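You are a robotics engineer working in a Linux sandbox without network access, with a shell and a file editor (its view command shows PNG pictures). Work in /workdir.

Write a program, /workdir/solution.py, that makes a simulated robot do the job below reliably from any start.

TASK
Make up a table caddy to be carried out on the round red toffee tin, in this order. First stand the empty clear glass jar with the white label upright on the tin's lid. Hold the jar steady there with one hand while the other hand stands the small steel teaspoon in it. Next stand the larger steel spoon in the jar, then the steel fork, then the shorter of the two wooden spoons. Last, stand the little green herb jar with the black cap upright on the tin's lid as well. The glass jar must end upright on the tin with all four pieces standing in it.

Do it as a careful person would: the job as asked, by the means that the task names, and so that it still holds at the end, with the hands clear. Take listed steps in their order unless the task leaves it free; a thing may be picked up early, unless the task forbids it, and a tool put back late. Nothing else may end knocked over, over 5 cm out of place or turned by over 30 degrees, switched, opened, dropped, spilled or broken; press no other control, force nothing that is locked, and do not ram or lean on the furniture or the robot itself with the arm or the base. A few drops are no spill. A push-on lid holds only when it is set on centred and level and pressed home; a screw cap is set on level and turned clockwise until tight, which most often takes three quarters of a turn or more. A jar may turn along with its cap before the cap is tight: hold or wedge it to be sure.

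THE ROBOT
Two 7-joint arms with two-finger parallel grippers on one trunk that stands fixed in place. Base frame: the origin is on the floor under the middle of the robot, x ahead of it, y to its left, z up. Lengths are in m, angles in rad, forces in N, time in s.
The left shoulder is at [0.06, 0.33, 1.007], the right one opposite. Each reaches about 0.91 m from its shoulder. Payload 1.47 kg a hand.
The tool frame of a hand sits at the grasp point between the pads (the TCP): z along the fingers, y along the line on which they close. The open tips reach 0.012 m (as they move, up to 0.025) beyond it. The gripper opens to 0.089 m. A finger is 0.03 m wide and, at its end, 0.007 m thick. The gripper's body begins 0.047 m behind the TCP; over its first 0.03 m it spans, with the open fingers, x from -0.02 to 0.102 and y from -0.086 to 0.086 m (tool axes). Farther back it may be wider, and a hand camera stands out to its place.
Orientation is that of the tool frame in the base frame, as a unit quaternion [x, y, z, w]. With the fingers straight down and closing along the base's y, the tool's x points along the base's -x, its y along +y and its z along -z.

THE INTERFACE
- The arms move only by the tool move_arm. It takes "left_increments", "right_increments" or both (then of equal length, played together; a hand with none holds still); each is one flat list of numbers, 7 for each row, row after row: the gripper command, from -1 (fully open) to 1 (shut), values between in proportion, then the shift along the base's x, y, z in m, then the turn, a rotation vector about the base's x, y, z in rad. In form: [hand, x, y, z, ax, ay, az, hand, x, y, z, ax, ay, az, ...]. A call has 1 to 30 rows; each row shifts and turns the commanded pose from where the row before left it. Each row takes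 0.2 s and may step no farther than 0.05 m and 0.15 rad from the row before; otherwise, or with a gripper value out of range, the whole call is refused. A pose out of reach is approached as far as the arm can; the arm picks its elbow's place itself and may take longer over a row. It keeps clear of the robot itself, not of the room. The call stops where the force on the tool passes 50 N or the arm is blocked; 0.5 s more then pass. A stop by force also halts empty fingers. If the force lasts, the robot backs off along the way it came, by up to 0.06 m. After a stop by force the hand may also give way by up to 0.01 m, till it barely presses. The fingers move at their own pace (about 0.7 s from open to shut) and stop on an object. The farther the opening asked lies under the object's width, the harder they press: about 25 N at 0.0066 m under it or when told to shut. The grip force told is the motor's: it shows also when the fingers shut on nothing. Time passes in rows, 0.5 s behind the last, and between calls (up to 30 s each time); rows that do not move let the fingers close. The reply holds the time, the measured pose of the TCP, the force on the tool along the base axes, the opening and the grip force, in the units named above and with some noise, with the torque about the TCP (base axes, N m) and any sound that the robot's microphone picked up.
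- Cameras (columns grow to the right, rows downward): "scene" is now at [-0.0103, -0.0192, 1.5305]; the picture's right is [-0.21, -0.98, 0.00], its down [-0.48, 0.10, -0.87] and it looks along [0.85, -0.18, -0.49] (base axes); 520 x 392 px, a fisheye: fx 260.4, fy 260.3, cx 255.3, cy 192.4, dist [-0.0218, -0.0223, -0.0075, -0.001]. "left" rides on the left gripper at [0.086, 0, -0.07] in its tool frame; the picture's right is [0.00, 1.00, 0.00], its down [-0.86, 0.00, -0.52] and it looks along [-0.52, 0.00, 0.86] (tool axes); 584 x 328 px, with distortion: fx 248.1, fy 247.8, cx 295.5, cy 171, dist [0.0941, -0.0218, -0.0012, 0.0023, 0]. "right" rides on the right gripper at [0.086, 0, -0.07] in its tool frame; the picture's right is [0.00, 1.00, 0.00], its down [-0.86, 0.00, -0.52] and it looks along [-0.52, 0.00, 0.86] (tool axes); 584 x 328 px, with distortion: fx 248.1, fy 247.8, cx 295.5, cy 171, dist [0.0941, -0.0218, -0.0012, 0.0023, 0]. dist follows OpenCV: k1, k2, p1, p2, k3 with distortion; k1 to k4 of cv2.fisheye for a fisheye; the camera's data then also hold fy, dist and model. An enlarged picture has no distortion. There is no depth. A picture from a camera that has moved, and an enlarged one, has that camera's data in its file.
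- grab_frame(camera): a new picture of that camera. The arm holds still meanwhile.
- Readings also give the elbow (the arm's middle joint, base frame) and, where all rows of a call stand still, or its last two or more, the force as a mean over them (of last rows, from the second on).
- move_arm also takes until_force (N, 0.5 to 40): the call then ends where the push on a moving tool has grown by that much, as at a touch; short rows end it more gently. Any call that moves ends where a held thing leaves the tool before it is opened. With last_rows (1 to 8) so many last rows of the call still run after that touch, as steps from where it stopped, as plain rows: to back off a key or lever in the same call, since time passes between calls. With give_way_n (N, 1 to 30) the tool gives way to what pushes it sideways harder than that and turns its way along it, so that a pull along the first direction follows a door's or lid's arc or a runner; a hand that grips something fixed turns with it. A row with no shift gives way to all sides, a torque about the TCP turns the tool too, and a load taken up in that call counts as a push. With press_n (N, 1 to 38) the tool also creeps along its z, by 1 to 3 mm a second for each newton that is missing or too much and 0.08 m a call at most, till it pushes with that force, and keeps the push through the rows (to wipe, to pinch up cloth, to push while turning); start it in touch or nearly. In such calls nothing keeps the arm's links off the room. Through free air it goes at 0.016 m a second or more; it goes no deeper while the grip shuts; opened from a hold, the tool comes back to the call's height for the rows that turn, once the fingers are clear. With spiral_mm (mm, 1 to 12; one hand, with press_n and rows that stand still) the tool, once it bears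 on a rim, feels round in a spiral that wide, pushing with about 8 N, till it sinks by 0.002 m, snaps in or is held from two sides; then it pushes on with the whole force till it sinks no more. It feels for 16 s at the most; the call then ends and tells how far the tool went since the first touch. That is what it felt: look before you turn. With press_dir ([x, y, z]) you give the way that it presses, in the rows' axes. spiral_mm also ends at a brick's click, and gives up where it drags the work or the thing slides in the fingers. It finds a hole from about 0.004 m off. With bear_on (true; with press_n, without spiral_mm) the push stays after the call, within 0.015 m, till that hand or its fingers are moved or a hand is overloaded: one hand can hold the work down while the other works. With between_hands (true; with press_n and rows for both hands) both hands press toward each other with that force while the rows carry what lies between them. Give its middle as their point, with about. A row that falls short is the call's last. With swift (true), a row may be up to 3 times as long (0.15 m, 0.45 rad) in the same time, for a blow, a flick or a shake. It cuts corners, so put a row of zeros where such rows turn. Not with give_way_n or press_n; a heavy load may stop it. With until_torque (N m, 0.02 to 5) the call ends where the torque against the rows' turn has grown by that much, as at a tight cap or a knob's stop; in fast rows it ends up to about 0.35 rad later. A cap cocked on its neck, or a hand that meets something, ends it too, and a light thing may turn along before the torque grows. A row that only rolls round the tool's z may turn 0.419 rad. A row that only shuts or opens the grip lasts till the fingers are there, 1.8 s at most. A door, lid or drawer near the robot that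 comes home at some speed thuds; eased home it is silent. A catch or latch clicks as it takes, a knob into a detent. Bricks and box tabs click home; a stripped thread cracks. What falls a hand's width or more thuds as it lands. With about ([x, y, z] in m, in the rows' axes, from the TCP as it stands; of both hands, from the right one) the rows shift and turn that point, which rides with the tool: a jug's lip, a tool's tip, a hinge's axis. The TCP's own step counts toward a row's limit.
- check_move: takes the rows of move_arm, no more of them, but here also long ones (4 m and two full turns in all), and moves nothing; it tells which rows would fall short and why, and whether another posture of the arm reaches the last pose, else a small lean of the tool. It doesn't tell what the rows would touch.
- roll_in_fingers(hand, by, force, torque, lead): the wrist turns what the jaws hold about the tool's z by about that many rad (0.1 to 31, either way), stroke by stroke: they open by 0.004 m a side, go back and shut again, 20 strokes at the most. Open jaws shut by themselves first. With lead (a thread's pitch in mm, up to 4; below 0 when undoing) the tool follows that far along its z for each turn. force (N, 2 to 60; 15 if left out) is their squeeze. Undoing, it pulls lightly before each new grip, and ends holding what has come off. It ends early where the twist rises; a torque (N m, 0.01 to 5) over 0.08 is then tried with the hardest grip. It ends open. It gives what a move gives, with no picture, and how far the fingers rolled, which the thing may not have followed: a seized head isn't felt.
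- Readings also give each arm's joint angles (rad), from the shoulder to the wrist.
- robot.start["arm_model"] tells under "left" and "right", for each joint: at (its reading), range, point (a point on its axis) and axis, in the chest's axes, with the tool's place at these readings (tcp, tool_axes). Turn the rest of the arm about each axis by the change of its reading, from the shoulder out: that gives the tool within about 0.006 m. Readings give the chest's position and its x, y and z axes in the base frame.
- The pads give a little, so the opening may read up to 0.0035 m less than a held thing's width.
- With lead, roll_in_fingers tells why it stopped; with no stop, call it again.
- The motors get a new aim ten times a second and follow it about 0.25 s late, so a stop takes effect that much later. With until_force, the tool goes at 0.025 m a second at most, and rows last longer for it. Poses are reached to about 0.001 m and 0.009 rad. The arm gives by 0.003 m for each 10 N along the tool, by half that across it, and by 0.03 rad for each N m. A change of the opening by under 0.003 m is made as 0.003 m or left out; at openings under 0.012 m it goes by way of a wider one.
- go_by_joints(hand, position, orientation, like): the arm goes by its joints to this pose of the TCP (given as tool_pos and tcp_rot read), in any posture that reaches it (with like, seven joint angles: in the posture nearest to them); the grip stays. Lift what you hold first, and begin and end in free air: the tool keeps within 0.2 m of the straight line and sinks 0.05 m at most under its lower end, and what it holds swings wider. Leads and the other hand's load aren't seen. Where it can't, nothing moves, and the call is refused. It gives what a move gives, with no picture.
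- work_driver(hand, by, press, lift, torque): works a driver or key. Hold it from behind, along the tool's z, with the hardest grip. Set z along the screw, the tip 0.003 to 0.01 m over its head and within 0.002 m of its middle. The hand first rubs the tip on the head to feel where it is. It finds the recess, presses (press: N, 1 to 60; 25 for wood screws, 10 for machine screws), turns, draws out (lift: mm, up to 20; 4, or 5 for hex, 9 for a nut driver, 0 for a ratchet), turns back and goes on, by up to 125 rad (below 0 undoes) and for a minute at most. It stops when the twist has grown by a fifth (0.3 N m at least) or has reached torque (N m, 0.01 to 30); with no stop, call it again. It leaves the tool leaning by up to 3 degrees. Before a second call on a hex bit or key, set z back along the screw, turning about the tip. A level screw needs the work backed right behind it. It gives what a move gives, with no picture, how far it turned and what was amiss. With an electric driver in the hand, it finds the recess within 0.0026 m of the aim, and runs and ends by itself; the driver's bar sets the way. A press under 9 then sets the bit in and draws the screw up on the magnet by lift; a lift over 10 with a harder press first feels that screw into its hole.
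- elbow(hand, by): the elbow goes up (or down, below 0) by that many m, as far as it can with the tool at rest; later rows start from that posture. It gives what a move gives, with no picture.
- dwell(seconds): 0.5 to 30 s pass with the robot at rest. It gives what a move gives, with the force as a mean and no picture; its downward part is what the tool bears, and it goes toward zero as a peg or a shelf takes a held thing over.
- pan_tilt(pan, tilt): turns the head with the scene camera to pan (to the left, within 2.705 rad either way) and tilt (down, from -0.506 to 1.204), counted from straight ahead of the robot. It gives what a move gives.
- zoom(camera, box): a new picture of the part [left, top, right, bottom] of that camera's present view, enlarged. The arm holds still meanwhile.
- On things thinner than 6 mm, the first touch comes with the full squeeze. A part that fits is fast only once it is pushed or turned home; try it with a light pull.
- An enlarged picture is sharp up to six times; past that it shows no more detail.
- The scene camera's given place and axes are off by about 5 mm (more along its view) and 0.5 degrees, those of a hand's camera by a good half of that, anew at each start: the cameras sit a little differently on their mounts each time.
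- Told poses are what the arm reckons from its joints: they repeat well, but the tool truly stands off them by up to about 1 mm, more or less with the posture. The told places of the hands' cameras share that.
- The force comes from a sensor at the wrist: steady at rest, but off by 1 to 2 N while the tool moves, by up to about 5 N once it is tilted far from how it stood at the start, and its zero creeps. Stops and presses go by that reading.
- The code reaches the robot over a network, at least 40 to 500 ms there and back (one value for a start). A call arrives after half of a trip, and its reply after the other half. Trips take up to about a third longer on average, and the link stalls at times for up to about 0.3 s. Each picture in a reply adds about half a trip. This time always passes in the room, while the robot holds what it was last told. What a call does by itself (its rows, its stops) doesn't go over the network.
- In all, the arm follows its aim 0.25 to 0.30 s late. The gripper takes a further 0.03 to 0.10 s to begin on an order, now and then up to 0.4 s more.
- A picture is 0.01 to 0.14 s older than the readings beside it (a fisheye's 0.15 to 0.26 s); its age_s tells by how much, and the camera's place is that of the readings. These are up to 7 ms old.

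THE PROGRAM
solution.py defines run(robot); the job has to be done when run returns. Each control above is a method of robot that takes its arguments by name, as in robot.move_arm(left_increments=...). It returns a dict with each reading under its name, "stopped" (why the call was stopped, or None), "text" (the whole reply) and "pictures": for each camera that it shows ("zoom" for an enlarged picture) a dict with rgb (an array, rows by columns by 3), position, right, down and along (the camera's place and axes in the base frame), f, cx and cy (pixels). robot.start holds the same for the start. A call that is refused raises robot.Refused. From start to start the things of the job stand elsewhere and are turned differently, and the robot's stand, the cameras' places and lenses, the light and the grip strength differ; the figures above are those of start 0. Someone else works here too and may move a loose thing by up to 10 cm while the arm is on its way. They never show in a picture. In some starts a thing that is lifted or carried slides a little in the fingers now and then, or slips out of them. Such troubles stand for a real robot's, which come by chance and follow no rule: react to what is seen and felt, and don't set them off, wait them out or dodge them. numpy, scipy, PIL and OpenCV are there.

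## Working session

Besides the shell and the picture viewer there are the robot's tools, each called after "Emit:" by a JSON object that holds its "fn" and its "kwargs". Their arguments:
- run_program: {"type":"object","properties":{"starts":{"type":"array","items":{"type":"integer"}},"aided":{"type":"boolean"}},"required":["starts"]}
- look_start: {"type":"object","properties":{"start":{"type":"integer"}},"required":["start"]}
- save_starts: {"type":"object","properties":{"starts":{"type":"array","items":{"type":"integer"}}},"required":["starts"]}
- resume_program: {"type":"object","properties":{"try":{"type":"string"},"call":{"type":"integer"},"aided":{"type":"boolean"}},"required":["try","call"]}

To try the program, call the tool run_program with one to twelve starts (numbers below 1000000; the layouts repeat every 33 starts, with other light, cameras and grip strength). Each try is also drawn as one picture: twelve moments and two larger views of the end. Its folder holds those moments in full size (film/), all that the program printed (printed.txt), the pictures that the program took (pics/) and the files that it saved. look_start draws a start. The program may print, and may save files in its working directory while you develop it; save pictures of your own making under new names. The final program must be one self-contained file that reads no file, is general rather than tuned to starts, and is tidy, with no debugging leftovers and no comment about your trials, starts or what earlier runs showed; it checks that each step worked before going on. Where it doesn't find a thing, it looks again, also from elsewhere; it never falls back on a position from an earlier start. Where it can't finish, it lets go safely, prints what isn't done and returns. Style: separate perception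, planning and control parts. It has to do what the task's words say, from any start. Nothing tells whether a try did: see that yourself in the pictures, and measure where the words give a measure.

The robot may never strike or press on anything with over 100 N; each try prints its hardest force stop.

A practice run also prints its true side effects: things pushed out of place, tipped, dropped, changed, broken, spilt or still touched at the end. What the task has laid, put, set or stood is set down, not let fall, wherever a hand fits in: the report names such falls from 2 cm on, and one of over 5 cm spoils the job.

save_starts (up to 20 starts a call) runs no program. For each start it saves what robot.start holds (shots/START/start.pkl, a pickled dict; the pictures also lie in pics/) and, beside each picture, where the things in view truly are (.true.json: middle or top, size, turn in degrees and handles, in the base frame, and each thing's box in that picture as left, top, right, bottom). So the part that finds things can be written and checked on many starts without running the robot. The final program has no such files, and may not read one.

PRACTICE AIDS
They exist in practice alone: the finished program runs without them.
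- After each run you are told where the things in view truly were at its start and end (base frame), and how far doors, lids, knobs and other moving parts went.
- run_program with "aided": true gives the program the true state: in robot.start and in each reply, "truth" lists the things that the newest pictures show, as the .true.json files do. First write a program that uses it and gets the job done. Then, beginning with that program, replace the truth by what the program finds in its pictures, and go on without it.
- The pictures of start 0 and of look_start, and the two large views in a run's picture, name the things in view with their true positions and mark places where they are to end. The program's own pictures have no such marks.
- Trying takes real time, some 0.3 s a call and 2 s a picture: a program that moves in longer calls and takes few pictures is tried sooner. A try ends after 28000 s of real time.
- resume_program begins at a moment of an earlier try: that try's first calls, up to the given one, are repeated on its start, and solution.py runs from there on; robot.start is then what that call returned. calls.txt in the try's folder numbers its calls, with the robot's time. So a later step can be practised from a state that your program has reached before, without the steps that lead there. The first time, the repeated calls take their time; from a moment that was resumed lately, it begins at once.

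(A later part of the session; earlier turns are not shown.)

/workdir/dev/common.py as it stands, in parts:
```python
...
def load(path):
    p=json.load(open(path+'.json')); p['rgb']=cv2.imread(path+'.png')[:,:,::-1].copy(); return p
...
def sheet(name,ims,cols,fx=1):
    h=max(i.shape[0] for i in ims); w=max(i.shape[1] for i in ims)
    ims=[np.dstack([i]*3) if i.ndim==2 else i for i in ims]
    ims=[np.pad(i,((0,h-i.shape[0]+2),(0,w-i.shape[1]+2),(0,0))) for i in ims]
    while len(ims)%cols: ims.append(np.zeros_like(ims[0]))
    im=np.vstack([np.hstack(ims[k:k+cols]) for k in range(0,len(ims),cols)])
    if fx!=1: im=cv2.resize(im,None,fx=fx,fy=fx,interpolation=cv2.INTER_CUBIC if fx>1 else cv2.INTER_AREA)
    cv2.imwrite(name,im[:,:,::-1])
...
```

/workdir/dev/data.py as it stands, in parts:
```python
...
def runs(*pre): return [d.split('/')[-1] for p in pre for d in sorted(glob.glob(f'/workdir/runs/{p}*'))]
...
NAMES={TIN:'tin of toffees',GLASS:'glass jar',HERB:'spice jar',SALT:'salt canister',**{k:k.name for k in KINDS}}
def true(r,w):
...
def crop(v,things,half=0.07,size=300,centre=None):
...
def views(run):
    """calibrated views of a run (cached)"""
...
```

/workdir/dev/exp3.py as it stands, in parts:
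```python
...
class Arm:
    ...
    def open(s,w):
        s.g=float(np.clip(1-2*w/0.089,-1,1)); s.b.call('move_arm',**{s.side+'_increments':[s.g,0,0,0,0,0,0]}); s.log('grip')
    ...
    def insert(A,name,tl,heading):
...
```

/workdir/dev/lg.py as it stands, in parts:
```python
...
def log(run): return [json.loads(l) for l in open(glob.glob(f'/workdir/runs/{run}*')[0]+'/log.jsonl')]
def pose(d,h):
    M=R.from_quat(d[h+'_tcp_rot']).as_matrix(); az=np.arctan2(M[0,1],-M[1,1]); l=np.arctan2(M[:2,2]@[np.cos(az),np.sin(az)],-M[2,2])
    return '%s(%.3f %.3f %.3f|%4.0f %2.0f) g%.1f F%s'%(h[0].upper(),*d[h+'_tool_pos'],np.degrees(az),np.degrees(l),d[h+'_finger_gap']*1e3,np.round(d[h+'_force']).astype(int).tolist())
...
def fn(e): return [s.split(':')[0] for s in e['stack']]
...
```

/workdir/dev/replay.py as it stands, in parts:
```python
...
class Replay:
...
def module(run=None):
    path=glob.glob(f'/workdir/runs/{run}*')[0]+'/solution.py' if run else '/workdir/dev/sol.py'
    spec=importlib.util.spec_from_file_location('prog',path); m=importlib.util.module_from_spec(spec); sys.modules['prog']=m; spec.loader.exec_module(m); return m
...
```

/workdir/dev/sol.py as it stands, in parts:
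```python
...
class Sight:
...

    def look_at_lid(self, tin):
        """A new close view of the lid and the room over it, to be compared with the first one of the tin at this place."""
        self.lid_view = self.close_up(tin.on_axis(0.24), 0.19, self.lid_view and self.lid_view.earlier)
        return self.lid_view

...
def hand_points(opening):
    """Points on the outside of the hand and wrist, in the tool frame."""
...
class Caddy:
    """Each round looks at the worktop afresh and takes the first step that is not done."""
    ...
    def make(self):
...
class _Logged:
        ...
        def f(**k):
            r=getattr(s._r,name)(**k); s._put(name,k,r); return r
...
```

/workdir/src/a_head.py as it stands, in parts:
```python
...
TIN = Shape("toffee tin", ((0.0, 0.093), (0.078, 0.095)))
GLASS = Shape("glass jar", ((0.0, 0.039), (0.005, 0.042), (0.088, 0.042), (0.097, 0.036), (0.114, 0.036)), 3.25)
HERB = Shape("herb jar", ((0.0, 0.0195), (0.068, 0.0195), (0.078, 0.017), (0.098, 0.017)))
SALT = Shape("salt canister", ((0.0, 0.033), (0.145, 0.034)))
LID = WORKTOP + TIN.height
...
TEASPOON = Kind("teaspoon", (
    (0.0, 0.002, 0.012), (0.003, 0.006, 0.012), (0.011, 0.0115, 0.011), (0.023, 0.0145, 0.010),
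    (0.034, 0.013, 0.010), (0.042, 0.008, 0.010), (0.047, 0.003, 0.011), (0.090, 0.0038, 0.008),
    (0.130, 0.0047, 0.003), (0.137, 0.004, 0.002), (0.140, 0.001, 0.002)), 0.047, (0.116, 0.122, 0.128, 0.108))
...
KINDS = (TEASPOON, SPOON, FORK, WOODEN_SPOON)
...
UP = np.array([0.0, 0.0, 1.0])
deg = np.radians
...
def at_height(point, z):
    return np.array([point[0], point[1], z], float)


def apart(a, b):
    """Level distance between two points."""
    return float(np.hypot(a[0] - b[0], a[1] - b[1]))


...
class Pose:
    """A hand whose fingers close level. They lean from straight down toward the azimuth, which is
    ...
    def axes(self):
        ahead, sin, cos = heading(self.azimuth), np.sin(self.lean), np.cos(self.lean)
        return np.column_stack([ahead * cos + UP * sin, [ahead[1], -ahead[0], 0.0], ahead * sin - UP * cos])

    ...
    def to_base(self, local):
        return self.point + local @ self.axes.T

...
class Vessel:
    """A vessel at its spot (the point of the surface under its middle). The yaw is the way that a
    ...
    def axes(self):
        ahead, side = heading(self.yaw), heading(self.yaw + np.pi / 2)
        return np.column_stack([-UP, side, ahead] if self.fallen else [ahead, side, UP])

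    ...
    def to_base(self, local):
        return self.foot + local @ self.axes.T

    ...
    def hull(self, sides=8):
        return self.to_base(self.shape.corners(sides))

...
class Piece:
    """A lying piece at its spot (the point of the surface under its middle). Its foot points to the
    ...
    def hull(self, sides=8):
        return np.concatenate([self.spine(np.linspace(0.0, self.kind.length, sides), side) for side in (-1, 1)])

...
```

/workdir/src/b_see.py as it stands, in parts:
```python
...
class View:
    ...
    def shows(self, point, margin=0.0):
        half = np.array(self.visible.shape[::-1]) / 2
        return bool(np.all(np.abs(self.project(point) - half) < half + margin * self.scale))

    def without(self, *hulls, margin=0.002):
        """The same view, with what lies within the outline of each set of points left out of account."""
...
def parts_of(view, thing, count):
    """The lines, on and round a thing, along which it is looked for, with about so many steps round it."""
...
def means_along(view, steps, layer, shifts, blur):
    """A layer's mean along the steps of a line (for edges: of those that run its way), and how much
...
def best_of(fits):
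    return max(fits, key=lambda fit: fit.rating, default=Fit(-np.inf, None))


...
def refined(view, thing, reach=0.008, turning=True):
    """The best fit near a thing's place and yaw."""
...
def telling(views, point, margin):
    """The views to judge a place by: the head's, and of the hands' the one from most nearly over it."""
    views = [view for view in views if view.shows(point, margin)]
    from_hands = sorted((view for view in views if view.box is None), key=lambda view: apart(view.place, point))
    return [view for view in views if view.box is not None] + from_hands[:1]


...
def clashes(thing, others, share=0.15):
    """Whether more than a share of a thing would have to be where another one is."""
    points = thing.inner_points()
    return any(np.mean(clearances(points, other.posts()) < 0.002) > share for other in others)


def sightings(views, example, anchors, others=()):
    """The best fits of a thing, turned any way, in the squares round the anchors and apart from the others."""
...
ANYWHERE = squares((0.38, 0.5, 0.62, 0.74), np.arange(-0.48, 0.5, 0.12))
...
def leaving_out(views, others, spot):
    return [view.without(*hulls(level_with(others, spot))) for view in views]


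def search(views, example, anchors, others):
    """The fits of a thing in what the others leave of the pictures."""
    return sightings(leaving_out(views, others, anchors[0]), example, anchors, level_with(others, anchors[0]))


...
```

```bash
cd /workdir/dev; python3 lg.py 018_start100 72 130 teaspoon | grep -E "lower|put_back|STOP|zoom.*teasp|pick_up|fetch|let_go" | cut -c1-150 | head -22; echo; python3 lg.py 018_start117 80 96 spoon | cut -c1-150; cat > /tmp/h2.py <<'E'
import sys,pickle; sys.path.insert(0,'/workdir/dev')
from data import *
ims=[]
for run,ns in (('018_start113',(105,180)),('018_start100',(78,)),('018_start117',(86,))):
    for o in pickle.load(open(f'/tmp/held_{run}.pkl','rb')):
        if o['n'] not in ns: continue
        P=Pose(*o['pose']); pr=lambda X:(lambda s:s[...,:2]*o['f']/s[...,2:]+o['c'])((X-o['place'])@o['axes'].T)
        im=o['rgb'].copy(); im=np.clip(im*(130/np.percentile(im,70)),0,255).astype(np.uint8)
        for S,col in ((o['spine'],(0,255,255)),(o['fit'],(255,0,255))):
            for p in pr(P.to_base(S)): cv2.circle(im,tuple(int(x) for x in p),2,col,-1)
        c=pr(P.point-0.04*UP).astype(int); ims.append(cv2.resize(cv2.getRectSubPix(im,(300,300),(float(c[0]),float(c[1]))),(450,450),interpolation=cv2.INTER_CUBIC)); print(im.shape)
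sheet('/tmp/a.png',ims,2)
E
python3 /tmp/h2.py
```

```text
73 zoom zoom<hand_view [teasp [0.577, -0.203, 0.917] 2]
74 move_a feel<pick_up_p t190 R(0.540 -0.206 0.939|-177 17) g29.5 F[0, 0, 0] STOP stopped in row 6 (right hand
76 move_a go<pick_up_p t193 R(0.540 -0.205 1.027|-177 17) g7.9 F[0, 0, -1]
77 move_a go<fetch_tea t200 R(0.505 0.000 1.249|  62 81) g7.9 F[0, 1, 0]
78 zoom zoom<close_up [teasp [0.506, 0.003, 1.207] -116]
79 move_a go<lower_int t201 R(0.508 0.004 1.220|  62 81) g7.9 F[0, 1, 0]
80 move_a feel<lower_int t206 R(0.502 -0.008 1.126|  62 81) g7.9 F[0, 0, 0] STOP stopped in row 6 (right hand
81 move_a go<lower_int t209 R(0.498 0.010 1.220|  62 81) g7.9 F[0, 1, 0]
82 move_a feel<lower_int t214 R(0.494 -0.002 1.128|  62 81) g7.9 F[0, 0, 0] STOP stopped in row 6 (right hand
83 move_a go<lower_int t216 R(0.516 -0.001 1.220|  62 81) g7.9 F[0, 0, -1]
84 move_a feel<lower_int t220 R(0.511 -0.011 1.126|  62 81) g7.9 F[0, 0, 0] STOP stopped in row 6 (right hand
85 move_a put_back<park t227 R(0.508 0.004 1.236|  62 81) g7.9 F[0, 1, -1]
86 move_a put_back<park t234 R(0.499 -0.238 1.029| 113 17) g7.9 F[0, 0, -1]
87 move_a put_back<park t238 R(0.540 -0.206 0.978|-176 17) g7.9 F[0, 0, -1]
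88 move_a put_back<park t240 R(0.540 -0.206 0.938|-177 17) g7.9 F[0, 0, 0] STOP stopped in row 3 (right hand
89 move_a set_openi<let_go t242 R(0.540 -0.206 0.939|-177 17) g25.9 F[0, 0, 0]
93 move_a set_openi<let_go t253 L(0.492 -0.021 1.035| -96 85) g88.9 F[1, 0, 0]
97 zoom zoom<close_up [teasp [0.577, -0.204, 0.917] 3]
98 zoom zoom<close_up [teasp [0.577, -0.204, 0.917] 3]
99 zoom zoom<close_up [teasp [0.577, -0.204, 0.917] 3]
102 zoom zoom<hand_view [teasp [0.577, -0.204, 0.917] 3]
105 zoom zoom<hand_view [teasp [0.577, -0.204, 0.917] 3]

80 zoom zoom<hand_view [spoon [0.405, 0.19, 0.919] -90]
81 move_a feel<pick_up_p t236 L(0.406 0.230 0.934|  90  0) g29.7 F[0, 0, 1] STOP stopped in row 6 (left hand)
82 move_a set_openi<take t238 L(0.406 0.230 0.935|  90 -0) g6.9 F[0, -1, 1]
83 move_a go<pick_up_p t240 L(0.405 0.231 1.024|  90  0) g6.9 F[0, -1, -1]
84 move_a go<stand_pie t247 L(0.425 0.055 1.258| -60 71) g6.9 F[1, -1, -2]
85 move_a go<stand_pie t248 L(0.455 -0.023 1.278| -62 77) g6.9 F[0, -1, -1]
86 zoom zoom<close_up [spoon [0.462, -0.04, 1.29] 127]
87 move_a go<lower_int t252 L(0.500 -0.108 1.162| -62 81) g6.9 F[0, 0, -2]
88 move_a feel<lower_int t256 L(0.496 -0.103 1.114| -62 81) g6.9 F[0, 0, -1] STOP stopped in row 3 (left hand)
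89 move_a go<lower_int t257 L(0.509 -0.103 1.162| -62 81) g6.9 F[1, -1, -2]
90 move_a feel<lower_int t260 L(0.507 -0.102 1.143| -62 81) g6.9 F[0, 0, -1] STOP stopped in row 2 (left hand)
91 move_a go<lower_int t261 L(0.491 -0.113 1.162| -62 81) g6.9 F[1, -1, -2]
92 move_a feel<lower_int t263 L(0.490 -0.110 1.142| -62 81) g6.9 F[0, -1, -1] STOP stopped in row 2 (left hand)
93 move_a put_back<park t270 L(0.426 0.063 1.246| -59 67) g6.9 F[0, -1, -2]
94 move_a put_back<park t277 L(0.455 0.232 1.024|  24 -0) g6.9 F[0, 0, -1]
95 move_a put_back<park t281 L(0.406 0.231 0.975|  90  0) g6.9 F[0, 0, -1]
(520, 520, 3)
(520, 520, 3)
(520, 520, 3)
(520, 520, 3)
```

View /tmp/a.png

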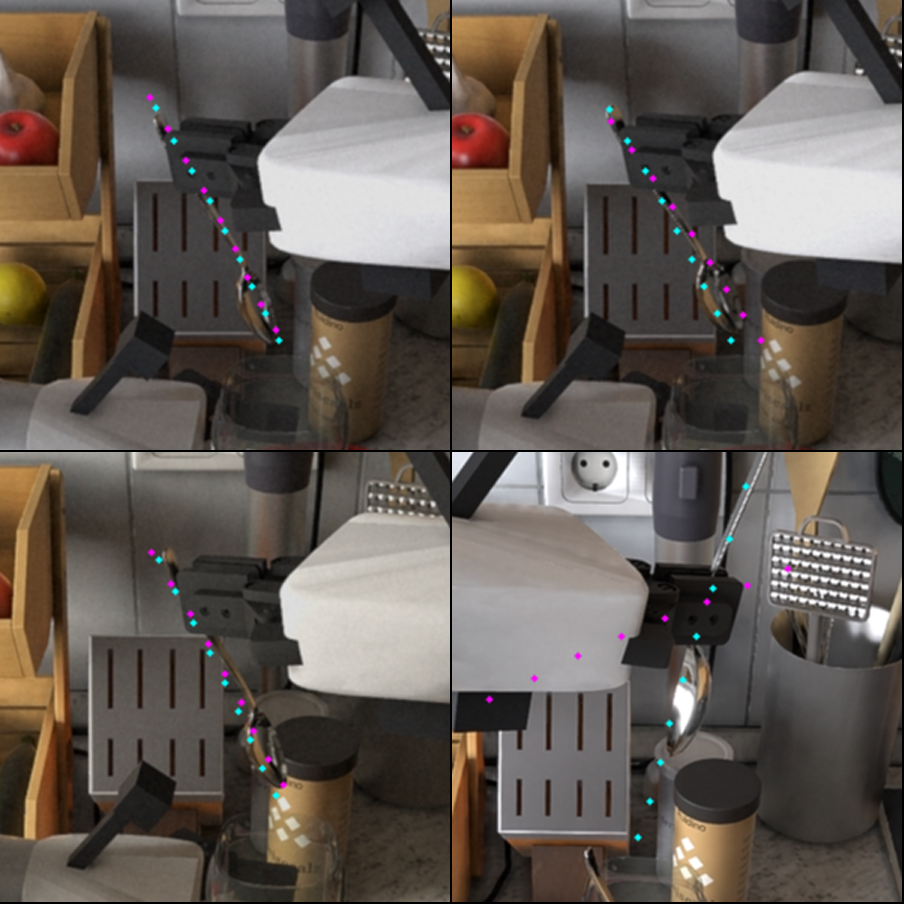

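```bash
cd /workdir/dev; cat > /tmp/f1.py <<'E'
import sys,pickle; sys.path.insert(0,'/workdir/dev')
from data import *
V=views('018_start113'); byn={r['n']:(r,v) for r,v in V}; ims=[]
for n,spot,yaw in ((241,(0.299,-0.358),257),(325,(0.380,0.532),100),(372,(0.367,-0.446),278)):
    p=Piece(TEASPOON,np.array([*spot,0.91]),deg(yaw),True)
    heads=[v for r,v in V if 'scan' in r['fn'] and r['n']<n][-2:]; hands=[v for r,v in V if r['cam']!='scene' and r['n']<=n and r['n']>n-25]
    T=telling(heads+hands,p.spot,0.05); print(n,[(v.box is not None,round(refined(v,p).rating,1)) for v in T])
    ims+=[crop(v,[p],0.13,300) for v in (heads[spot[1]>0],T[-1])]
V=views('018_start115'); byn={r['n']:(r,v) for r,v in V}
for n in (16,18):
    r,v=byn[n]; g=true(r,GLASS); f=refined(v,g); print(n,'%.1f'%f.rating,f.thing.spot,v.place); O=[true(r,w) for w in (TIN,SALT,HERB)]; print([o.spot for o in O])
    print('masked %.1f'%refined(leaving_out([v],O,g.spot)[0],g).rating,clashes(g,O),[(round(f.rating,1),f.thing.spot.round(3)) for f in search([v],g,ANYWHERE,O)])
    ims.append(crop(v,[g],0.13,300))
sheet('/tmp/a.png',ims,4)
E
python3 /tmp/f1.py
```

```text
241 [(True, -2.8), (False, 9.2)]
325 [(True, 1.8), (False, 5.1)]
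372 [(True, -1.1), (False, 9.1)]
16 3.9 [ 0.7306 -0.1404  0.91  ] [ 0.6633424  -0.15101047  1.26581899]
[array([0.48, 0.02, 0.91]), array([ 0.678, -0.012,  0.91 ]), array([ 0.367, -0.126,  0.91 ])]
masked 3.9 False [(3.9, array([ 0.731, -0.14 ,  0.91 ])), (2.4, array([0.743, 0.021, 0.91 ])), (2.4, array([0.743, 0.021, 0.91 ])), (1.5, array([ 0.524, -0.294,  0.91 ]))]
18 0.4 [ 0.734 -0.135  0.91 ] [ 0.5244056  -0.15868651  1.26591081]
[array([0.48, 0.02, 0.91]), array([ 0.678, -0.012,  0.91 ]), array([ 0.367, -0.126,  0.91 ])]
masked 0.4 False [(2.1, array([ 0.536, -0.295,  0.91 ])), (1.2, array([ 0.754, -0.341,  0.91 ])), (1.3, array([ 0.755, -0.338,  0.91 ])), (2.1, array([ 0.517, -0.294,  0.91 ]))]
```

View /tmp/a.png

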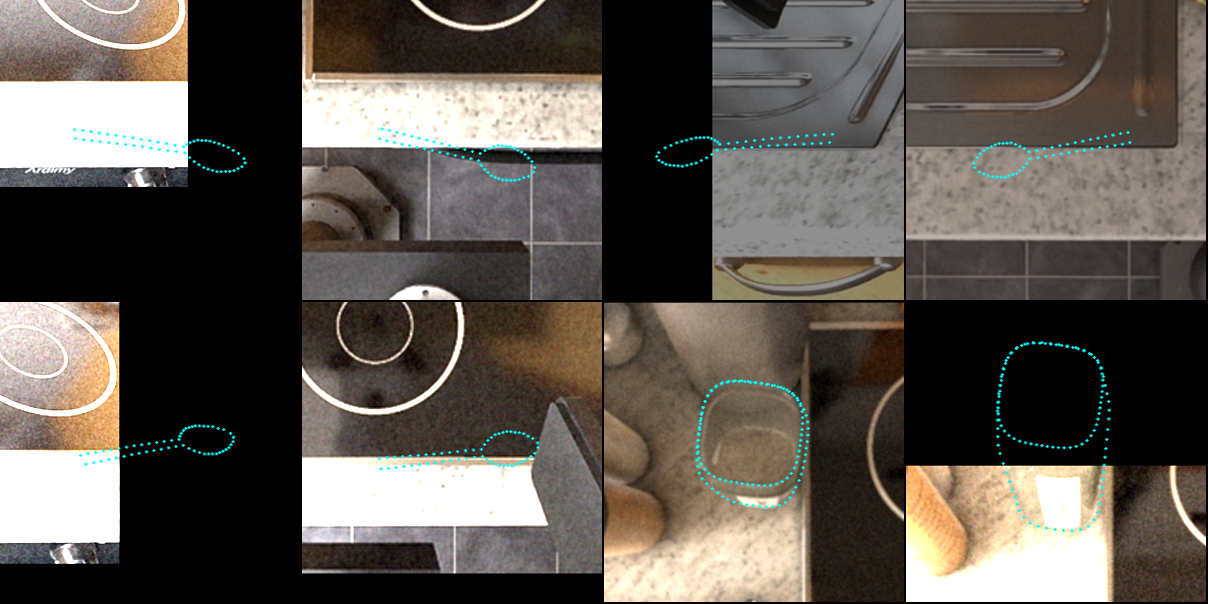

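```bash
cd /workdir/dev; cat cand.py feat.py train3.py | cut -c1-260; cat > /tmp/g1.py <<'E'
import os; os.environ['OMP_NUM_THREADS']='1'; os.environ['OPENBLAS_NUM_THREADS']='1'
import sys; sys.path.insert(0,'/workdir/dev')
from data import *
import multiprocessing as mp
cv2.setNumThreads(1)
def job(rn):
    out=[]
    for r,v in views(rn):
        g=true(r,GLASS)
        if r['cam']=='scene' or g is None or g.spot[2]>0.95 or g.fallen or v.axes[2,2]>-0.99 or apart(g.spot,v.place)>0.13: continue
        out.append('%s%.1f'%('M' if r['box'] and r['box'][0]>0 else 'W',refined(v,g).rating))
    return rn[:3]+rn[9:]+' '+' '.join(out[:4])
with mp.Pool(2,maxtasksperchild=1) as p: print(' | '.join(p.map(job,runs('012','013','014','015','016','017','018'),1)))
E
time python3 /tmp/g1.py
```

```text
"""candidates (true and false) for the steel pieces with their per-view refined poses"""
import os; os.environ['OMP_NUM_THREADS']='1'; os.environ['OPENBLAS_NUM_THREADS']='1'
from data import *
import multiprocessing as mp
cv2.setNumThreads(1)
def same(t,f,tol=0.014): return t is not None and apart(t.spot,f.spot)<tol and abs(nearest_angle(f.yaw-t.yaw,0))<0.2
def sets(run):
    heads=[]; done=set(); last=-9
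    for i,(r,v) in enumerate(V(run)):
        if r['cam']=='scene':
            if 'scan' in r['fn'] or (run<'012' and 'survey' in r['fn']): heads=(heads if r['n']==last+1 else [])+[i]; last=r['n']
            continue
        if (r['box'] and r['box'][0]>0): continue
        down=v.axes[2,2]<-0.99 and v.place[2]>1.2; hover='hover_over' in r['fn']
        if not(down or hover): continue
        T={w:true(r,w) for w in NAMES}; T={w:t for w,t in T.items() if t is not None}
        key=(hover,*np.round(v.place[:2]/0.05),*[tuple(np.round(t.spot/0.02)) for w,t in T.items() if apart(t.spot,v.place)<0.2])
        if key not in done and TIN in T: done.add(key); yield i,heads[:2],T,hover
_V={}
def V(run):
    if run not in _V: _V.clear(); _V[run]=views(run)
    return _V[run]
def rim(run): return Rim(np.array([0.6,-0.241+truth(int(run.split('start')[1])%33)['short wooden spoon']['centre'][1]-0.2,WORKTOP]))
def masked(run,idx,T,spot): return leaving_out([V(run)[i][1] for i in idx],[t for w,t in T.items() if isinstance(w,Shape)]+[rim(run)],spot)
def job(run):
    f=f'/tmp/cand/{run}.pkl'
    if os.path.exists(f): return
    out=[]
    for i,heads,T,hover in sets(run):
        r,v=V(run)[i]; ves=[t for w,t in T.items() if isinstance(w,Shape)]+[rim(run)]
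        for k in KINDS[:3]:
            C=[]
            if hover:
                if k in T and v.shows(T[k].spot) and apart(T[k].spot,v.place)<0.2: C=[T[k]]
            else:
                areas=[[a for a in ANYWHERE if apart(a,v.place)<0.2]]+[l for l in on_lid(ves) if apart(l[0],v.place)<0.15 and k is TEASPOON]
                for A in areas:
                    C+=[f.thing for f in sorted(search([V(run)[j][1] for j in heads+[i]],Piece(k,np.zeros(3),0.0),A,ves),key=lambda f:-f.rating)[:7] if f.rating>3 and not same(T.get(k),f.thing,0.02)]
                if k in T and apart(T[k].spot,v.place)<0.2: C.append(T[k])
            for c in C:
                idx=[j for j in ([] if hover else heads)+[i] if V(run)[j][1].shows(c.spot,0.05)]
                fits=[refined(w,c) for w in masked(run,idx,T,c.spot)]
                on=[w.name for w,t in T.items() if isinstance(w,Kind) and np.mean(clearances(c.inner_points(),t.posts())<0.004)>0.45]
                out.append(dict(run=run,i=i,n=r['n'],kind=k.name,hover=hover,true=c is T.get(k),on=on,idx=idx,poses=[(f.thing.spot,f.thing.yaw) for f in fits],old=[f.rating for f in fits],off=apart(c.spot,v.place)))
    os.makedirs('/tmp/cand',exist_ok=True); pickle.dump(out,open(f,'wb')); print(run,len(out),sum(o['true'] for o in out),flush=True)
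if __name__=='__main__':
    with mp.Pool(2) as p: p.map(job,[r for r in runs(*sys.argv[1:]) if r!='013_start3'],1)
"""part-wise features of the candidates"""
from cand import *
LAY=(faint_edges,edges,busy,odd,dark,coloured,off_worktop)
def job2(run):
    f=f'/tmp/cand/{run}.pkl'; g=f'/tmp/cand/{run}.feat'
    if not os.path.exists(f) or os.path.exists(g): return
    C=pickle.load(open(f,'rb')); S={i:T for i,h,T,hv in sets(run)}; KK={k.name:k for k in KINDS}; z=np.zeros((1,3)); cache={}; out=[]
    for c in sorted(C,key=lambda c:(c['i'],c['poses'][0][0][2])):
        k=KK[c['kind']]; Q=[]; key=(c['i'],c['poses'][0][0][2]>0.95)
        if not c['true'] and clashes(Piece(k,*c['poses'][-1]),[rim(run)]): continue
        if key not in cache: cache={key:{}}
        for j,(spot,yaw) in zip(c['idx'],c['poses']):
            if j not in cache[key]: cache[key][j]=masked(run,[j],S[c['i']],spot)[0]
            v=cache[key][j]; p=Piece(k,spot,yaw)
            P=parts_of(v,p,120); Q.append({(part,L.__name__):tuple(map(float,means_along(v,P[part],L,z,0.0006)[:,0])) for part in P for L in LAY+((cluttered,) if v.box is not None else ())})
        c['Q']=Q; c['head']=[V(run)[j][1].box is not None for j in c['idx']]; out.append(c)
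    pickle.dump(out,open(g,'wb'))
if __name__=='__main__':
    with mp.Pool(2,maxtasksperchild=1) as p: p.map(job2,runs(*sys.argv[1:]),1)
"""train3.py GROUP N pools...: true vs clutter (absolute) and true vs rival at the same place (ranking); patches src/b_see.py"""
from train import *
import re,subprocess
TAB={'steel':['SPOON_CUES','FORK_CUES'],'wood':['WOOD_CUES'],'glass':['GLASS_CUES'],'herb':['HERB_CUES'],'salt':['SALT_CUES']}
RUNS=os.environ.get('RUNS','011,010,007_start19,007_start4').split(',')
def overlap(t,f):
    if isinstance(t,Vessel) or isinstance(f,Vessel): return isinstance(t,Vessel) and isinstance(f,Vessel) and t.what is f.what and apart(t.spot,f.spot)<0.04
    return (np.linalg.norm(t.spine(np.linspace(0,t.kind.length,30))[:,None,:2]-f.spine(np.linspace(0,f.kind.length,8))[None,:,:2],axis=2).min(0)<0.012).mean()>0.3
def collect(a):
    run,g,O=a; out=[]; K=keys(g); G=GROUPS[g]; rng=np.random.default_rng(0); last=None
    for r,v in views(run):
        if r['cam']=='scene' and 'survey' not in r['fn']: continue
        if run.startswith('007') and r['n']>(60 if '19' in run else 156 if g=='glass' else 100): continue
        if not run.startswith('011') and r['cam']=='scene' and not any(o['n']==r['n'] for o in O) and r['n']%3: continue
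        if g=='salt' and r['cam']!='scene': continue
        for w in (TIN,HERB,SALT):
            if w in G: break
            t=true(r,G[0])
            if not(w is TIN and t is not None and t.spot[2]>0.95): hide(r,v,w)
        T={w:true(r,w) for w in NAMES}; tag=(run,r['n'],r['cam']); C=[mk(W[o['what']],c) for o in O if o['n']==r['n'] and W[o['what']] in G for c in o['C']]
        for w in G:
            t=T[w]
            if t is None or not v.shows(t.spot) or share(v,t)<0.75 or NAMES[w] not in r['seen']|{'salt canister'}: continue
            if w is GLASS and t.spot[2]>0.95 and r['cam']=='scene': continue
            if isinstance(w,Kind) and (v.place[2]-0.91)/np.linalg.norm(t.spot-v.place)<0.65: continue
            if w in(GLASS,HERB) and r['cam']!='scene' and r['last'][r['cam']+'_finger_gap']<0.06: continue
            f=refined(v,t,0.003)[1]; f=f if same(t,f,0.007 if isinstance(w,Kind) else 0.004) else t; h=heading(t.yaw)
            if isinstance(w,Kind):
                R=[shifted(f,s*0.014*h) for s in(-1,1)]+[refined(v,replace(f,yaw=f.yaw+np.pi))[1]]+[shifted(f,s*0.005*heading(t.yaw+np.pi/2)) for s in(-1,1)]
                R+=[refined(v,Piece(k,f.spot+s*h*(w.length-k.length)/2,f.yaw))[1] for k in G if k is not w for s in(-1,1)]
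            else:
                R=[shifted(f,(0.008 if r['cam']=='scene' else 0.004)*heading(a)) for a in rng.uniform(0,7)+np.arange(4)*np.pi/2]
                if f.fallen: R+=[refined(v,replace(f,yaw=f.yaw+np.pi))[1]]
            R+=[c for c in C if overlap(t,c) and not(c.what is w and same(t,c,0.014))]
            out.append((tag,'pos',NAMES[w],feats(v,f,K),[(NAMES[c.what],feats(v,c,K)) for c in R],f.spot))
        for c in C:
            if not any(T[w] is not None and overlap(T[w],c) for w in G): out.append((tag,'neg',NAMES[c.what],feats(v,c,K),[],c.spot))
    return out
if __name__=='__main__':
    g,n=sys.argv[1],int(sys.argv[2]); O=sum([pickle.load(open(f,'rb')) for f in sys.argv[3:]],[]); K=keys(g); ng=len(TAB[g])
    if O:
        with mp.Pool(2) as p: D=sum(p.map(collect,[(r,g,[o for o in O if o['run']==r]) for r in runs(*RUNS)],1),[])
        pickle.dump(D,open(f'/tmp/D_{g}.pkl','wb'))
    D=pickle.load(open(f'/tmp/D_{g}.pkl','rb')); fk=lambda n:int(n=='fork'); nk=len(K); lev=np.zeros((ng,nk))
    for j in range(ng):
        m=[np.sum([d[3] for d in D if d[1]==s and fk(d[2])==j],0) for s in('pos','neg')]; lev[j]=np.mean([x[:,0]/x[:,1] for x in m],0)
    def vec(n,F):
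        x=np.zeros((ng,nk+1)); j=fk(n); x[j,:nk]=F[:,0]-lev[j]*F[:,1]; x[j,nk]=F[:,1].mean(); return x
    P=[d for d in D if d[1]=='pos']; N=[d for d in D if d[1]=='neg']; XP=np.array([vec(d[2],d[3]) for d in P]); XN=np.array([vec(d[2],d[3]) for d in N])
    RI=[(i,j) for i,d in enumerate(P) for j in range(len(d[4]))]; XR=np.array([XP[i]-vec(*P[i][4][j]) for i,j in RI])
    A0=np.concatenate([XP,-XN,XR]); sw=np.r_[1.5*np.ones(len(XP)),0.5*np.ones(len(XN)),0.25*np.ones(len(XR))]; lam=float(os.environ.get('LAM',0.04)); mg=np.r_[np.full(len(XP)+len(XN),2.5),np.full(len(XR),1.5)]
    def fit2(S):
        A=np.concatenate([A0[:,j,S[j]+[nk]] for j in range(ng)],1); reg=np.concatenate([np.r_[np.ones(len(s)),0.01] for s in S])*lam; w=np.zeros(A.shape[1])
        loss=lambda w:(sw*np.logaddexp(0,mg-A@w)).sum()+reg@(w*w); l=loss(w)
        for _ in range(14):
            p=1/(1+np.exp(np.clip(A@w-mg,-40,40))); d=np.linalg.solve((A*(sw*p*(1-p))[:,None]).T@A+2*np.diag(reg),-(A.T@(sw*p))+2*reg*w); t=1
            while loss(w-t*d)>l and t>0.01: t/=2
            w=w-t*d; l2=loss(w)
            if l-l2<0.02: l=l2; break
            l=l2
        return np.split(w,np.cumsum([len(s)+1 for s in S])[:-1]),l
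    S=[[] for j in range(ng)]; add=lambda S,j,k:[s+[k] if i==j else s for i,s in enumerate(S)]
    for i in range(n+3):
        for j in range(ng): c=min((fit2(add(S,j,k))[1],k) for k in range(nk) if k not in S[j]); S=add(S,j,c[1])
    for i in range(3):
        for j in range(ng): c=min((fit2([[x for x in s if x!=k or i!=j] for i,s in enumerate(S)])[1],k) for k in S[j]); S[j].remove(c[1])
    w,l=fit2(S); sc=lambda X:sum(X[:,j,S[j]+[nk]]@w[j] for j in range(ng)); src=open('/workdir/src/b_see.py').read(); print(g,'loss %.0f'%l)
    for j in range(ng):
        lv=lev[j,S[j]]-w[j][-1]*np.sign(w[j][:-1])/np.abs(w[j][:-1]).sum(); line=TAB[g][j]+' = ('+', '.join('("%s", %s, %.0f, %.2f)'%(K[k][0],K[k][1].__name__,a,b) for k,a,b in sorted(zip(S[j],w[j],lv)))+')'
        src=re.sub(r'^'+TAB[g][j]+r' = .*$',line,src,flags=re.M)
        if not os.environ.get('Q'): print(line)
    if not os.environ.get('DRY'): open('/workdir/src/b_see.py','w').write(src); subprocess.run(['/workdir/dev/build.sh','aid'])
    zp,zn,zr=sc(XP),sc(XN),sc(XR)
    for k in GROUPS[g]:
        for cam in(0,1):
            sel=lambda d:d[2]==NAMES[k] and (d[0][2]!='scene')==cam
            z=np.sort([a for a,d in zip(zp,P) if sel(d)]); q=np.sort([a for a,d in zip(zn,N) if sel(d)])[::-1]; rr=np.sort([a for a,(i,j) in zip(zr,RI) if sel(P[i]) and j>4])
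            if len(z): print(k.name[:5],'sh'[cam],len(z),'T',z[:4].round(1),np.median(z).round(1),'F',q[:4].round(1),'rival',rr[:4].round(1))
    if not os.environ.get('Q'): print([(P[i][0][:2],P[i][2][:4],zp[i].round(1)) for i in np.argsort(zp)[:3]],[(N[i][0][:2],N[i][2][:4],N[i][5][:2].round(2).tolist(),zn[i].round(1)) for i in np.argsort(-zn)[:3]])
0123 W4.9 M6.0 | 0133  | 01413 W3.9 M7.4 W6.5 M7.3 | 01470 W5.7 M6.9 | 01511 W6.8 M8.2 | 01513 W4.0 M7.0 | 01519 W4.7 M7.3 | 01572 W6.1 M6.9 | 01611 W7.1 M8.2 | 01619 W4.7 M7.3 | 0163 W4.8 M5.9 | 01672 W6.0 M6.8 | 017100 W5.1 M5.0 | 017101 W7.8 M7.5 | 017104 W6.7 M9.3 | 017106 W7.1 W4.3 M7.4 | 017107 W6.3 M7.7 | 017108 W7.0 W3.9 M7.8 | 018100 W5.1 M5.1 | 018108 W6.8 W4.1 M7.8 W7.2 | 018113 W7.3 W5.8 M6.8 | 018115 W3.9 W3.9 W3.9 | 018117 W6.2 M5.3 | 018120 W6.9 M8.1 | 018121 W6.9 M6.1 | 018123 W7.2 M7.5
real	0m34.152s
user	0m52.189s
sys	0m8.047s
```

```bash
cd /workdir/dev; cat > /tmp/c1.py <<'E'
import sys; sys.path.insert(0,'/workdir/dev')
from replay import *
def job(run,stop):
    m=module(run); r=Replay(run,stop); C=m.Caddy(r); f0=C.check_glass
    def cg(within):
        known=C.things[m.GLASS]; b=m.refined(C.lid_view,known); 
        v=C.sight.lid_view.without(*(a.pose.to_base(m.hand_points(a.opening)) for a in (C.left,C.right))); f=m.refined(v,known,0.06)
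        T=[t['centre'][:2] for t in r.L[r.n].get('truth',[]) if t['name']=='glass jar' and 'centre' in t]
        print(run,r.n,within,'known',known.spot[:2].round(3),'before %.1f'%b.rating,b.thing.spot[:2].round(3),'now %.1f'%f.rating,f.thing.spot[:2].round(3),'true',T,flush=True); f0(within)
    C.check_glass=cg
    try: C.make()
    except End: pass
job(sys.argv[1],int(sys.argv[2]) if len(sys.argv)>2 else None)
E
(python3 /tmp/c1.py 018_start120 > /tmp/o1.txt &  python3 /tmp/c1.py 018_start100 165 > /tmp/o2.txt; wait); cat /tmp/o1.txt /tmp/o2.txt; python3 lg.py 018_start108 0 190 | grep -B3 -A2 -E "STOP" | grep -v zoom | grep -B2 -A2 -vE "as much|feel<|go<|set_op|park|creep" | head -30; python3 - <<'E'
from lg import *
for e in log('018_start108'):
    if e.get('stopped') and 'as much' not in e['stopped']: print(e['n'],e['stopped'])
E
```

```text
018_start120 67 0.007 known [ 0.494 -0.005] before 10.9 [ 0.495 -0.003] now 5.8 [ 0.486 -0.066] true [[0.485, -0.065]]
Setback: the glass jar has moved.
018_start120 106 0.007 known [ 0.494 -0.004] before 10.7 [ 0.495 -0.003] now 7.2 [ 0.495 -0.003] true [[0.492, -0.004]]
018_start120 142 0.025 known [ 0.494 -0.004] before 8.6 [ 0.498 -0.006] now 7.9 [ 0.499 -0.006] true [[0.495, -0.006]]
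018_start120 163 0.025 known [ 0.5   -0.005] before 7.6 [ 0.5   -0.005] now 6.8 [ 0.5   -0.005] true [[0.497, -0.007]]
018_start120 188 0.025 known [ 0.5   -0.005] before 7.5 [ 0.499 -0.002] now 6.3 [ 0.499 -0.002] true [[0.497, -0.004]]
The caddy is made up.
018_start100 67 0.007 known [ 0.492 -0.027] before 9.2 [ 0.493 -0.028] now 6.3 [ 0.493 -0.029] true [[0.49, -0.026]]
Setback: the teaspoon did not go down to the jar's floor.
018_start100 109 0.007 known [ 0.494 -0.024] before 9.5 [ 0.494 -0.027] now 7.7 [ 0.464 -0.039] true [[0.463, -0.036]]
Setback: the glass jar has moved.
018_start100 150 0.007 known [ 0.491 -0.028] before 10.2 [ 0.492 -0.03 ] now 6.6 [ 0.493 -0.03 ] true [[0.489, -0.027]]
29 move_a park<clear_han t89 R(0.643 -0.188 1.114|  12 74) g88.8 F[0, 0, 0]
30 move_a park<clear_han t92 R(0.400 -0.341 1.179|  11 74) g88.8 F[0, 0, 0]
--
45 move_a go<stand_jar t125 R(0.486 -0.030 1.085|  85 72) g83.2 F[0, -1, -2]
48 move_a feel<stand_jar t129 R(0.485 -0.030 1.045|  85 72) g83.2 F[0, 0, 0] STOP stopped in row 3 (right hand
49 move_a set_openi<let_go t130 R(0.485 -0.029 1.045|  85 72) g88.8 F[0, 0, 0]
50 move_a park<clear_han t132 R(0.485 -0.029 1.147|  85 72) g88.8 F[0, 0, 0]
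--
61 move_a go<creep t168 R(0.495 -0.180 1.023| -91 -0) g29.6 F[0, 0, 0]
63 move_a set_openi<slide_int t170 R(0.495 -0.181 1.023| -91 -0) g0.0 F[0, 0, 0]
64 move_a feel<slide_int t174 R(0.487 -0.183 0.948| -89 -0) g0.0 F[0, 0, 1] STOP stopped in row 6 (right hand
65 move_a slide_int<stand_pie t179 R(0.627 -0.186 0.947| -89  0) g0.0 F[-3, 0, 4]
66 move_a park<clear_han t181 R(0.627 -0.187 1.113| -89  0) g0.0 F[0, 0, 0]
--
84 move_a go<hover_ove t233 R(0.575 -0.180 1.115| 177  0) g29.6 F[0, 0, 0]
85 move_a go<creep t238 R(0.575 -0.179 1.023| 177  0) g29.6 F[0, 0, 0]
--
94 move_a set_openi<let_go t265 R(0.489 -0.021 1.109|  62 74) g25.6 F[1, -1, 4]
95 move_a park<clear_han t267 R(0.463 -0.063 1.124|  62 74) g26.8 F[0, 0, 0]
--
107 move_a go<hover_ove t300 L(0.407 0.232 1.116|  89  0) g29.6 F[0, 0, 0]
108 move_a go<creep t304 L(0.407 0.232 1.023|  89  0) g29.6 F[0, 0, 1]
--
111 move_a set_openi<take t311 L(0.405 0.232 0.935|  89 -0) g11.2 F[0, 0, 1]
112 move_a go<pick_up_p t313 L(0.405 0.232 1.024|  89 -0) g11.2 F[0, 0, 0]
--
114 move_a go<stand_pie t322 L(0.497 -0.042 1.279| -62 77) g11.2 F[-2, -1, 0]
116 move_a go<lower_int t324 L(0.496 -0.037 1.258| -62 76) g11.2 F[-2, -1, 0]
--
118 move_a set_openi<let_go t332 L(0.488 -0.024 1.127| -62 76) g29.2 F[-1, -1, 1]
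28 stopped in row 2 (right hand): the arm was blocked (forearm on something outside); the commanded pose is now the measured one
```

```bash
cd /workdir/dev; python3 - <<'E'
from lg import *
L=log('018_start108')
for e in L[20:47]:
    if 'right_increments' in e['args']: print(e['n'],fn(e)[4:7],pose(e,'right'),'elbow',np.round(e['right_elbow'],3),np.round(e['right_joint angles'],2))
import glob,os
print()
for d in sorted(glob.glob('/workdir/runs/01[4-8]*')):
    L=log(os.path.basename(d)); o=[]
    for h in('left','right'):
        e=min((e for e in L if h+'_elbow' in e),key=lambda e:e[h+'_elbow'][2]); o.append('%s %s %s'%(h[0],np.round(e[h+'_elbow'],2),[f for f in fn(e) if f not in('f','call','send','run_rows','move','go','creep','feel','set_opening')][0]))
    print(os.path.basename(d),*o)
E
```

```text
23 ['go', 'go_over', 'look_down_on'] R(0.607 -0.190 1.166|   0 31) g88.8 F[0, 0, 0] elbow [ 0.086 -0.323  1.303] [ 0.34 -0.09 -0.03  1.77 -0.2   0.94  0.37]
25 ['go', 'stand_jar', 'stand_glass'] R(0.638 -0.187 1.115|  12 72) g88.8 F[0, 0, -1] elbow [ 0.09 -0.29  1.3 ] [-0.97 -0.13  1.14  2.39 -0.18 -0.46  0.26]
26 ['go', 'stand_jar', 'stand_glass'] R(0.638 -0.190 1.054|  12 72) g88.8 F[0, 0, 0] elbow [ 0.153 -0.355  1.289] [-0.8   0.22  1.2   2.43  0.36 -0.7  -0.43]
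28 ['go', 'creep', 'stand_jar'] R(0.643 -0.189 1.041|  12 74) g88.8 F[0, 0, 0] elbow [ 0.178 -0.367  1.278] [-0.7   0.32  1.12  2.41  0.38 -0.79 -0.5 ]
29 ['park', 'clear_hands', 'play_round'] R(0.643 -0.188 1.114|  12 74) g88.8 F[0, 0, 0] elbow [ 0.101 -0.302  1.3  ] [-1.02 -0.06  1.25  2.38  0.02 -0.5   0.05]
30 ['park', 'clear_hands', 'play_round'] R(0.400 -0.341 1.179|  11 74) g88.8 F[0, 0, 0] elbow [-0.102 -0.256  1.246] [-0.49 -0.81 -0.2   2.59 -1.9  -0.77  1.55]
35 ['go', 'go_over', 'look_from'] R(0.608 -0.188 1.167|  -0 31) g88.8 F[0, 0, 0] elbow [ 0.086 -0.316  1.303] [ 0.04 -0.08  0.26  1.76 -0.17  0.95  0.36]
37 ['go', 'go_over', 'look_down_on'] R(0.608 -0.186 1.165|  -0 32) g88.8 F[0, 0, 0] elbow [ 0.084 -0.316  1.303] [ 0.04 -0.09  0.26  1.78 -0.16  0.92  0.37]
39 ['go', 'stand_jar', 'stand_glass'] R(0.638 -0.188 1.115|  13 72) g88.8 F[0, 0, 0] elbow [ 0.091 -0.285  1.3  ] [-1.06 -0.15  1.19  2.38 -0.3  -0.47  0.36]
40 ['go', 'stand_jar', 'stand_glass'] R(0.638 -0.190 1.054|  13 72) g88.8 F[0, 0, 0] elbow [ 0.125 -0.261  1.289] [-1.77 -0.22  1.9   2.44 -0.25 -0.66  0.38]
42 ['go', 'creep', 'stand_jar'] R(0.638 -0.188 0.967|  13 72) g88.8 F[0, 0, 0] elbow [ 0.18  -0.187  1.239] [-2.03 -0.57  2.12  2.44 -0.23 -0.95  0.59]
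43 ['stand_jar', 'stand_glass', 'take_step'] R(0.638 -0.188 0.967|  13 72) g83.2 F[0, -2, 0] elbow [ 0.18  -0.187  1.239] [-2.02 -0.57  2.12  2.44 -0.23 -0.95  0.59]
44 ['go', 'stand_jar', 'stand_glass'] R(0.638 -0.189 1.085|  13 72) g83.2 F[0, 0, -3] elbow [ 0.108 -0.293  1.298] [-1.44 -0.09  1.64  2.42 -0.11 -0.55  0.17]
45 ['go', 'stand_jar', 'stand_glass'] R(0.486 -0.030 1.085|  85 72) g83.2 F[0, -1, -2] elbow [ 0.222 -0.569  1.078] [-1.15  1.37  1.79  2.33 -0.59  0.43 -0.72]

014_start13 l [-0.14  0.35  1.23] park r [-0.18 -0.46  1.11] park
014_start70 l [-0.16  0.24  1.19] go_over r [ 0.23 -0.56  1.1 ] let_go
015_start11 l [0.3  0.49 1.09] park r [ 0.31 -0.27  1.15] park
015_start13 l [0.17 0.6  1.08] steady_glass r [ 0.07 -0.61  1.12] stand_jar
015_start19 l [0.23 0.5  1.19] steady_glass r [ 0.28 -0.35  1.21] stand_jar
015_start72 l [0.24 0.56 1.05] steady_glass r [-0.14 -0.38  1.23] park
016_start11 l [0.25 0.55 1.08] steady_glass r [-0.14 -0.39  1.22] park
016_start19 l [0.18 0.54 1.18] park r [-0.09 -0.53  1.17] park
016_start3 l [0.22 0.53 1.16] steady_glass r [-0.1  -0.53  1.16] stand_jar
016_start72 l [0.3  0.5  1.04] take r [-0.14 -0.38  1.22] go_over
017_start100 l [0.27 0.31 1.22] hover_over r [ 0.29 -0.38  1.18] take
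017_start101 l [0.21 0.49 1.21] park r [-0.14 -0.36  1.23] park
017_start104 l [0.25 0.54 1.1 ] park r [-0.06 -0.58  1.11] stand_jar
017_start106 l [0.26 0.55 1.03] take r [-0.01 -0.59  1.13] stand_jar
017_start107 l [0.09 0.62 1.06] park r [-0.07 -0.54  1.17] stand_jar
017_start108 l [0.27 0.54 1.04] steady_glass r [ 0.28 -0.3   1.2 ] hover_over
018_start100 l [0.15 0.58 1.14] steady_glass r [-0.05 -0.59  1.1 ] take
018_start108 l [-0.18  0.32  1.18] go_over r [ 0.22 -0.57  1.06] let_go
018_start113 l [0.12 0.6  1.12] steady_glass r [-0.21 -0.28  1.13] go_over
018_start115 l [-0.12  0.28  1.24] park r [-0.19 -0.36  1.17] go_over
018_start117 l [-0.18  0.32  1.18] go_over r [-0.15 -0.45  1.18] stand_jar
018_start120 l [0.12 0.57 1.18] steady_glass r [-0.07 -0.57  1.12] stand_jar
018_start121 l [-0.15  0.32  1.22] go_over r [-0.06 -0.58  1.12] stand_jar
018_start123 l [0.07 0.6  1.13] steady_glass r [-0.01 -0.59  1.13] stand_jar
```

```bash
cd /workdir/dev; cat > /tmp/n1.py <<'E'
import os; os.environ['OMP_NUM_THREADS']='1'; os.environ['OPENBLAS_NUM_THREADS']='1'
import sys; sys.path.insert(0,'/workdir/dev')
from data import *
import multiprocessing as mp
cv2.setNumThreads(1)
def job(rn):
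    out=[]; first={}; done=set(); z=np.zeros((1,3)); lid=[]
    for r,v in views(rn):
        if r['cam']!='scene': continue
        T={w:true(r,w) for w in NAMES}
        if 'look_at_lid' in r['fn'] and 'survey' in r['fn'] and T[TIN] and T[GLASS]:
            key=('lid',*np.round(T[GLASS].spot,1),r['n']//60)
            if key not in done:
                done.add(key); fs=[best_of(sightings([v],Vessel(s,np.zeros(3)),[at_height(T[TIN].spot,LID)],[T[GLASS]] if s is HERB and T[GLASS].spot[2]>0.95 else [])).rating for s in (GLASS,HERB)]
                lid.append((rn[:3]+rn[9:],r['n'],T[GLASS].spot[2]>0.95,fs[0],T[HERB] is not None and T[HERB].spot[2]>0.95,fs[1]))
        if 'scan' not in r['fn']: continue
        for k in KINDS:
            t=T[k]
            if t is None or k.name not in r['seen']: continue
            f=first.setdefault(k,t); key=(k.name,*np.round(t.spot,2),round(t.yaw,1))
            d=np.linalg.norm(t.hull()-f.hull(),axis=1).mean()
            if d<0.008 or key in done or not v.shows(t.spot,-0.03): continue
            done.add(key); w=leaving_out([v],[x for s,x in T.items() if isinstance(s,Shape) and x],t.spot)[0]; g=refined(w,replace(t,is_new=True)); P=parts_of(w,g.thing,120)
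            m=[means_along(w,P[p],changed,z,0.0006)[:,0] for p in('handle','head')]
            out.append('%s%s n%d %s d%.0f r%.0f h%.2f/%.1f H%.2f/%.1f'%(rn[:3],rn[9:],r['n'],k.name[:2],d*1e3,g.rating,m[0][0]/max(m[0][1],.01),m[0][1],m[1][0]/max(m[1][1],.01),m[1][1]))
    return out,lid
with mp.Pool(2,maxtasksperchild=1) as p: O=p.map(job,runs('014','015','016','017','018'),1)
print(' | '.join(sum((o[0] for o in O),[])))
L=sum((o[1] for o in O),[])
for nm,a,b in(('glass',2,3),('herb',4,5)):
    print(nm,'on',[(l[0],l[1],round(l[b],1)) for l in sorted((l for l in L if l[a]),key=lambda l:l[b])[:6]],'off',[(l[0],l[1],round(l[b],1)) for l in sorted((l for l in L if not l[a]),key=lambda l:-l[b])[:6]])
E
time python3 /tmp/n1.py
```

```text
01470 n211 sh d62 r20 h0.92/1.0 H0.97/1.0 | 01511 n114 te d76 r0 h0.92/1.0 H0.94/1.0 | 01511 n195 fo d17 r8 h0.51/1.0 H0.77/1.0 | 01511 n213 fo d83 r7 h0.95/1.0 H0.70/1.0 | 01511 n231 sh d16 r8 h0.84/1.0 H0.06/1.0 | 01511 n291 sh d244 r4 h0.99/0.9 H0.85/0.4 | 01513 n52 te d93 r12 h0.86/1.0 H0.88/1.0 | 01519 n53 te d36 r6 h0.75/0.9 H0.87/1.0 | 01519 n80 te d34 r7 h0.77/0.9 H0.83/1.0 | 01572 n52 te d40 r7 h0.71/1.0 H0.91/1.0 | 01611 n53 te d122 r0 h0.69/1.0 H0.69/1.0 | 01619 n55 te d37 r5 h0.66/0.9 H0.85/1.0 | 01619 n82 te d30 r7 h0.85/0.9 H0.85/1.0 | 01619 n143 te d47 r2 h0.83/1.0 H0.84/1.0 | 0163 n54 te d62 r2 h0.84/1.0 H0.81/1.0 | 01672 n54 te d60 r8 h0.48/1.0 H0.84/1.0 | 01672 n176 te d97 r2 h0.00/0.0 H0.00/0.0 | 01672 n220 te d100 r1 h0.00/0.0 H0.00/0.0 | 017101 n54 te d56 r7 h0.72/1.0 H0.95/1.0 | 017104 n104 te d61 r4 h0.78/1.0 H0.87/1.0 | 017107 n54 te d40 r9 h0.68/1.0 H0.89/1.0 | 017108 n53 te d90 r4 h0.66/1.0 H0.77/1.0 | 017108 n80 te d92 r5 h0.71/1.0 H0.75/1.0 | 018100 n55 te d48 r4 h0.72/1.0 H0.91/1.0 | 018100 n97 te d48 r4 h0.69/1.0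 H0.95/1.0 | 018108 n68 te d139 r-2 h0.65/1.0 H0.81/1.0 | 018113 n54 te d78 r8 h0.84/1.0 H0.67/1.0 | 018113 n82 te d78 r3 h0.92/1.0 H0.85/1.0 | 018113 n155 te d83 r5 h0.70/0.4 H0.95/1.0 | 018113 n198 te d58 r5 h0.73/0.4 H0.95/1.0 | 018117 n101 sp d56 r10 h0.89/1.0 H0.91/1.0 | 018120 n54 te d78 r8 h0.73/1.0 H0.80/1.0
glass on [('01619', 241, 3.2), ('017106', 135, 3.2), ('01619', 220, 4.1), ('018121', 137, 5.2), ('018123', 137, 5.6), ('017107', 130, 5.8)] off [('018117', 8, -0.0), ('018113', 7, -0.4), ('01672', 8, -0.5), ('017106', 7, -0.7), ('017104', 10, -1.4), ('018115', 7, -1.7)]
herb on [('018100', 255, 14.6), ('018108', 186, 14.9), ('018117', 187, 15.8)] off [('017104', 72, 1.8), ('017104', 44, 1.8), ('018120', 41, 1.2), ('018120', 200, 0.7), ('018120', 90, 0.6), ('018120', 130, 0.6)]
real	0m40.837s
user	1m5.791s
sys	0m9.314s
```

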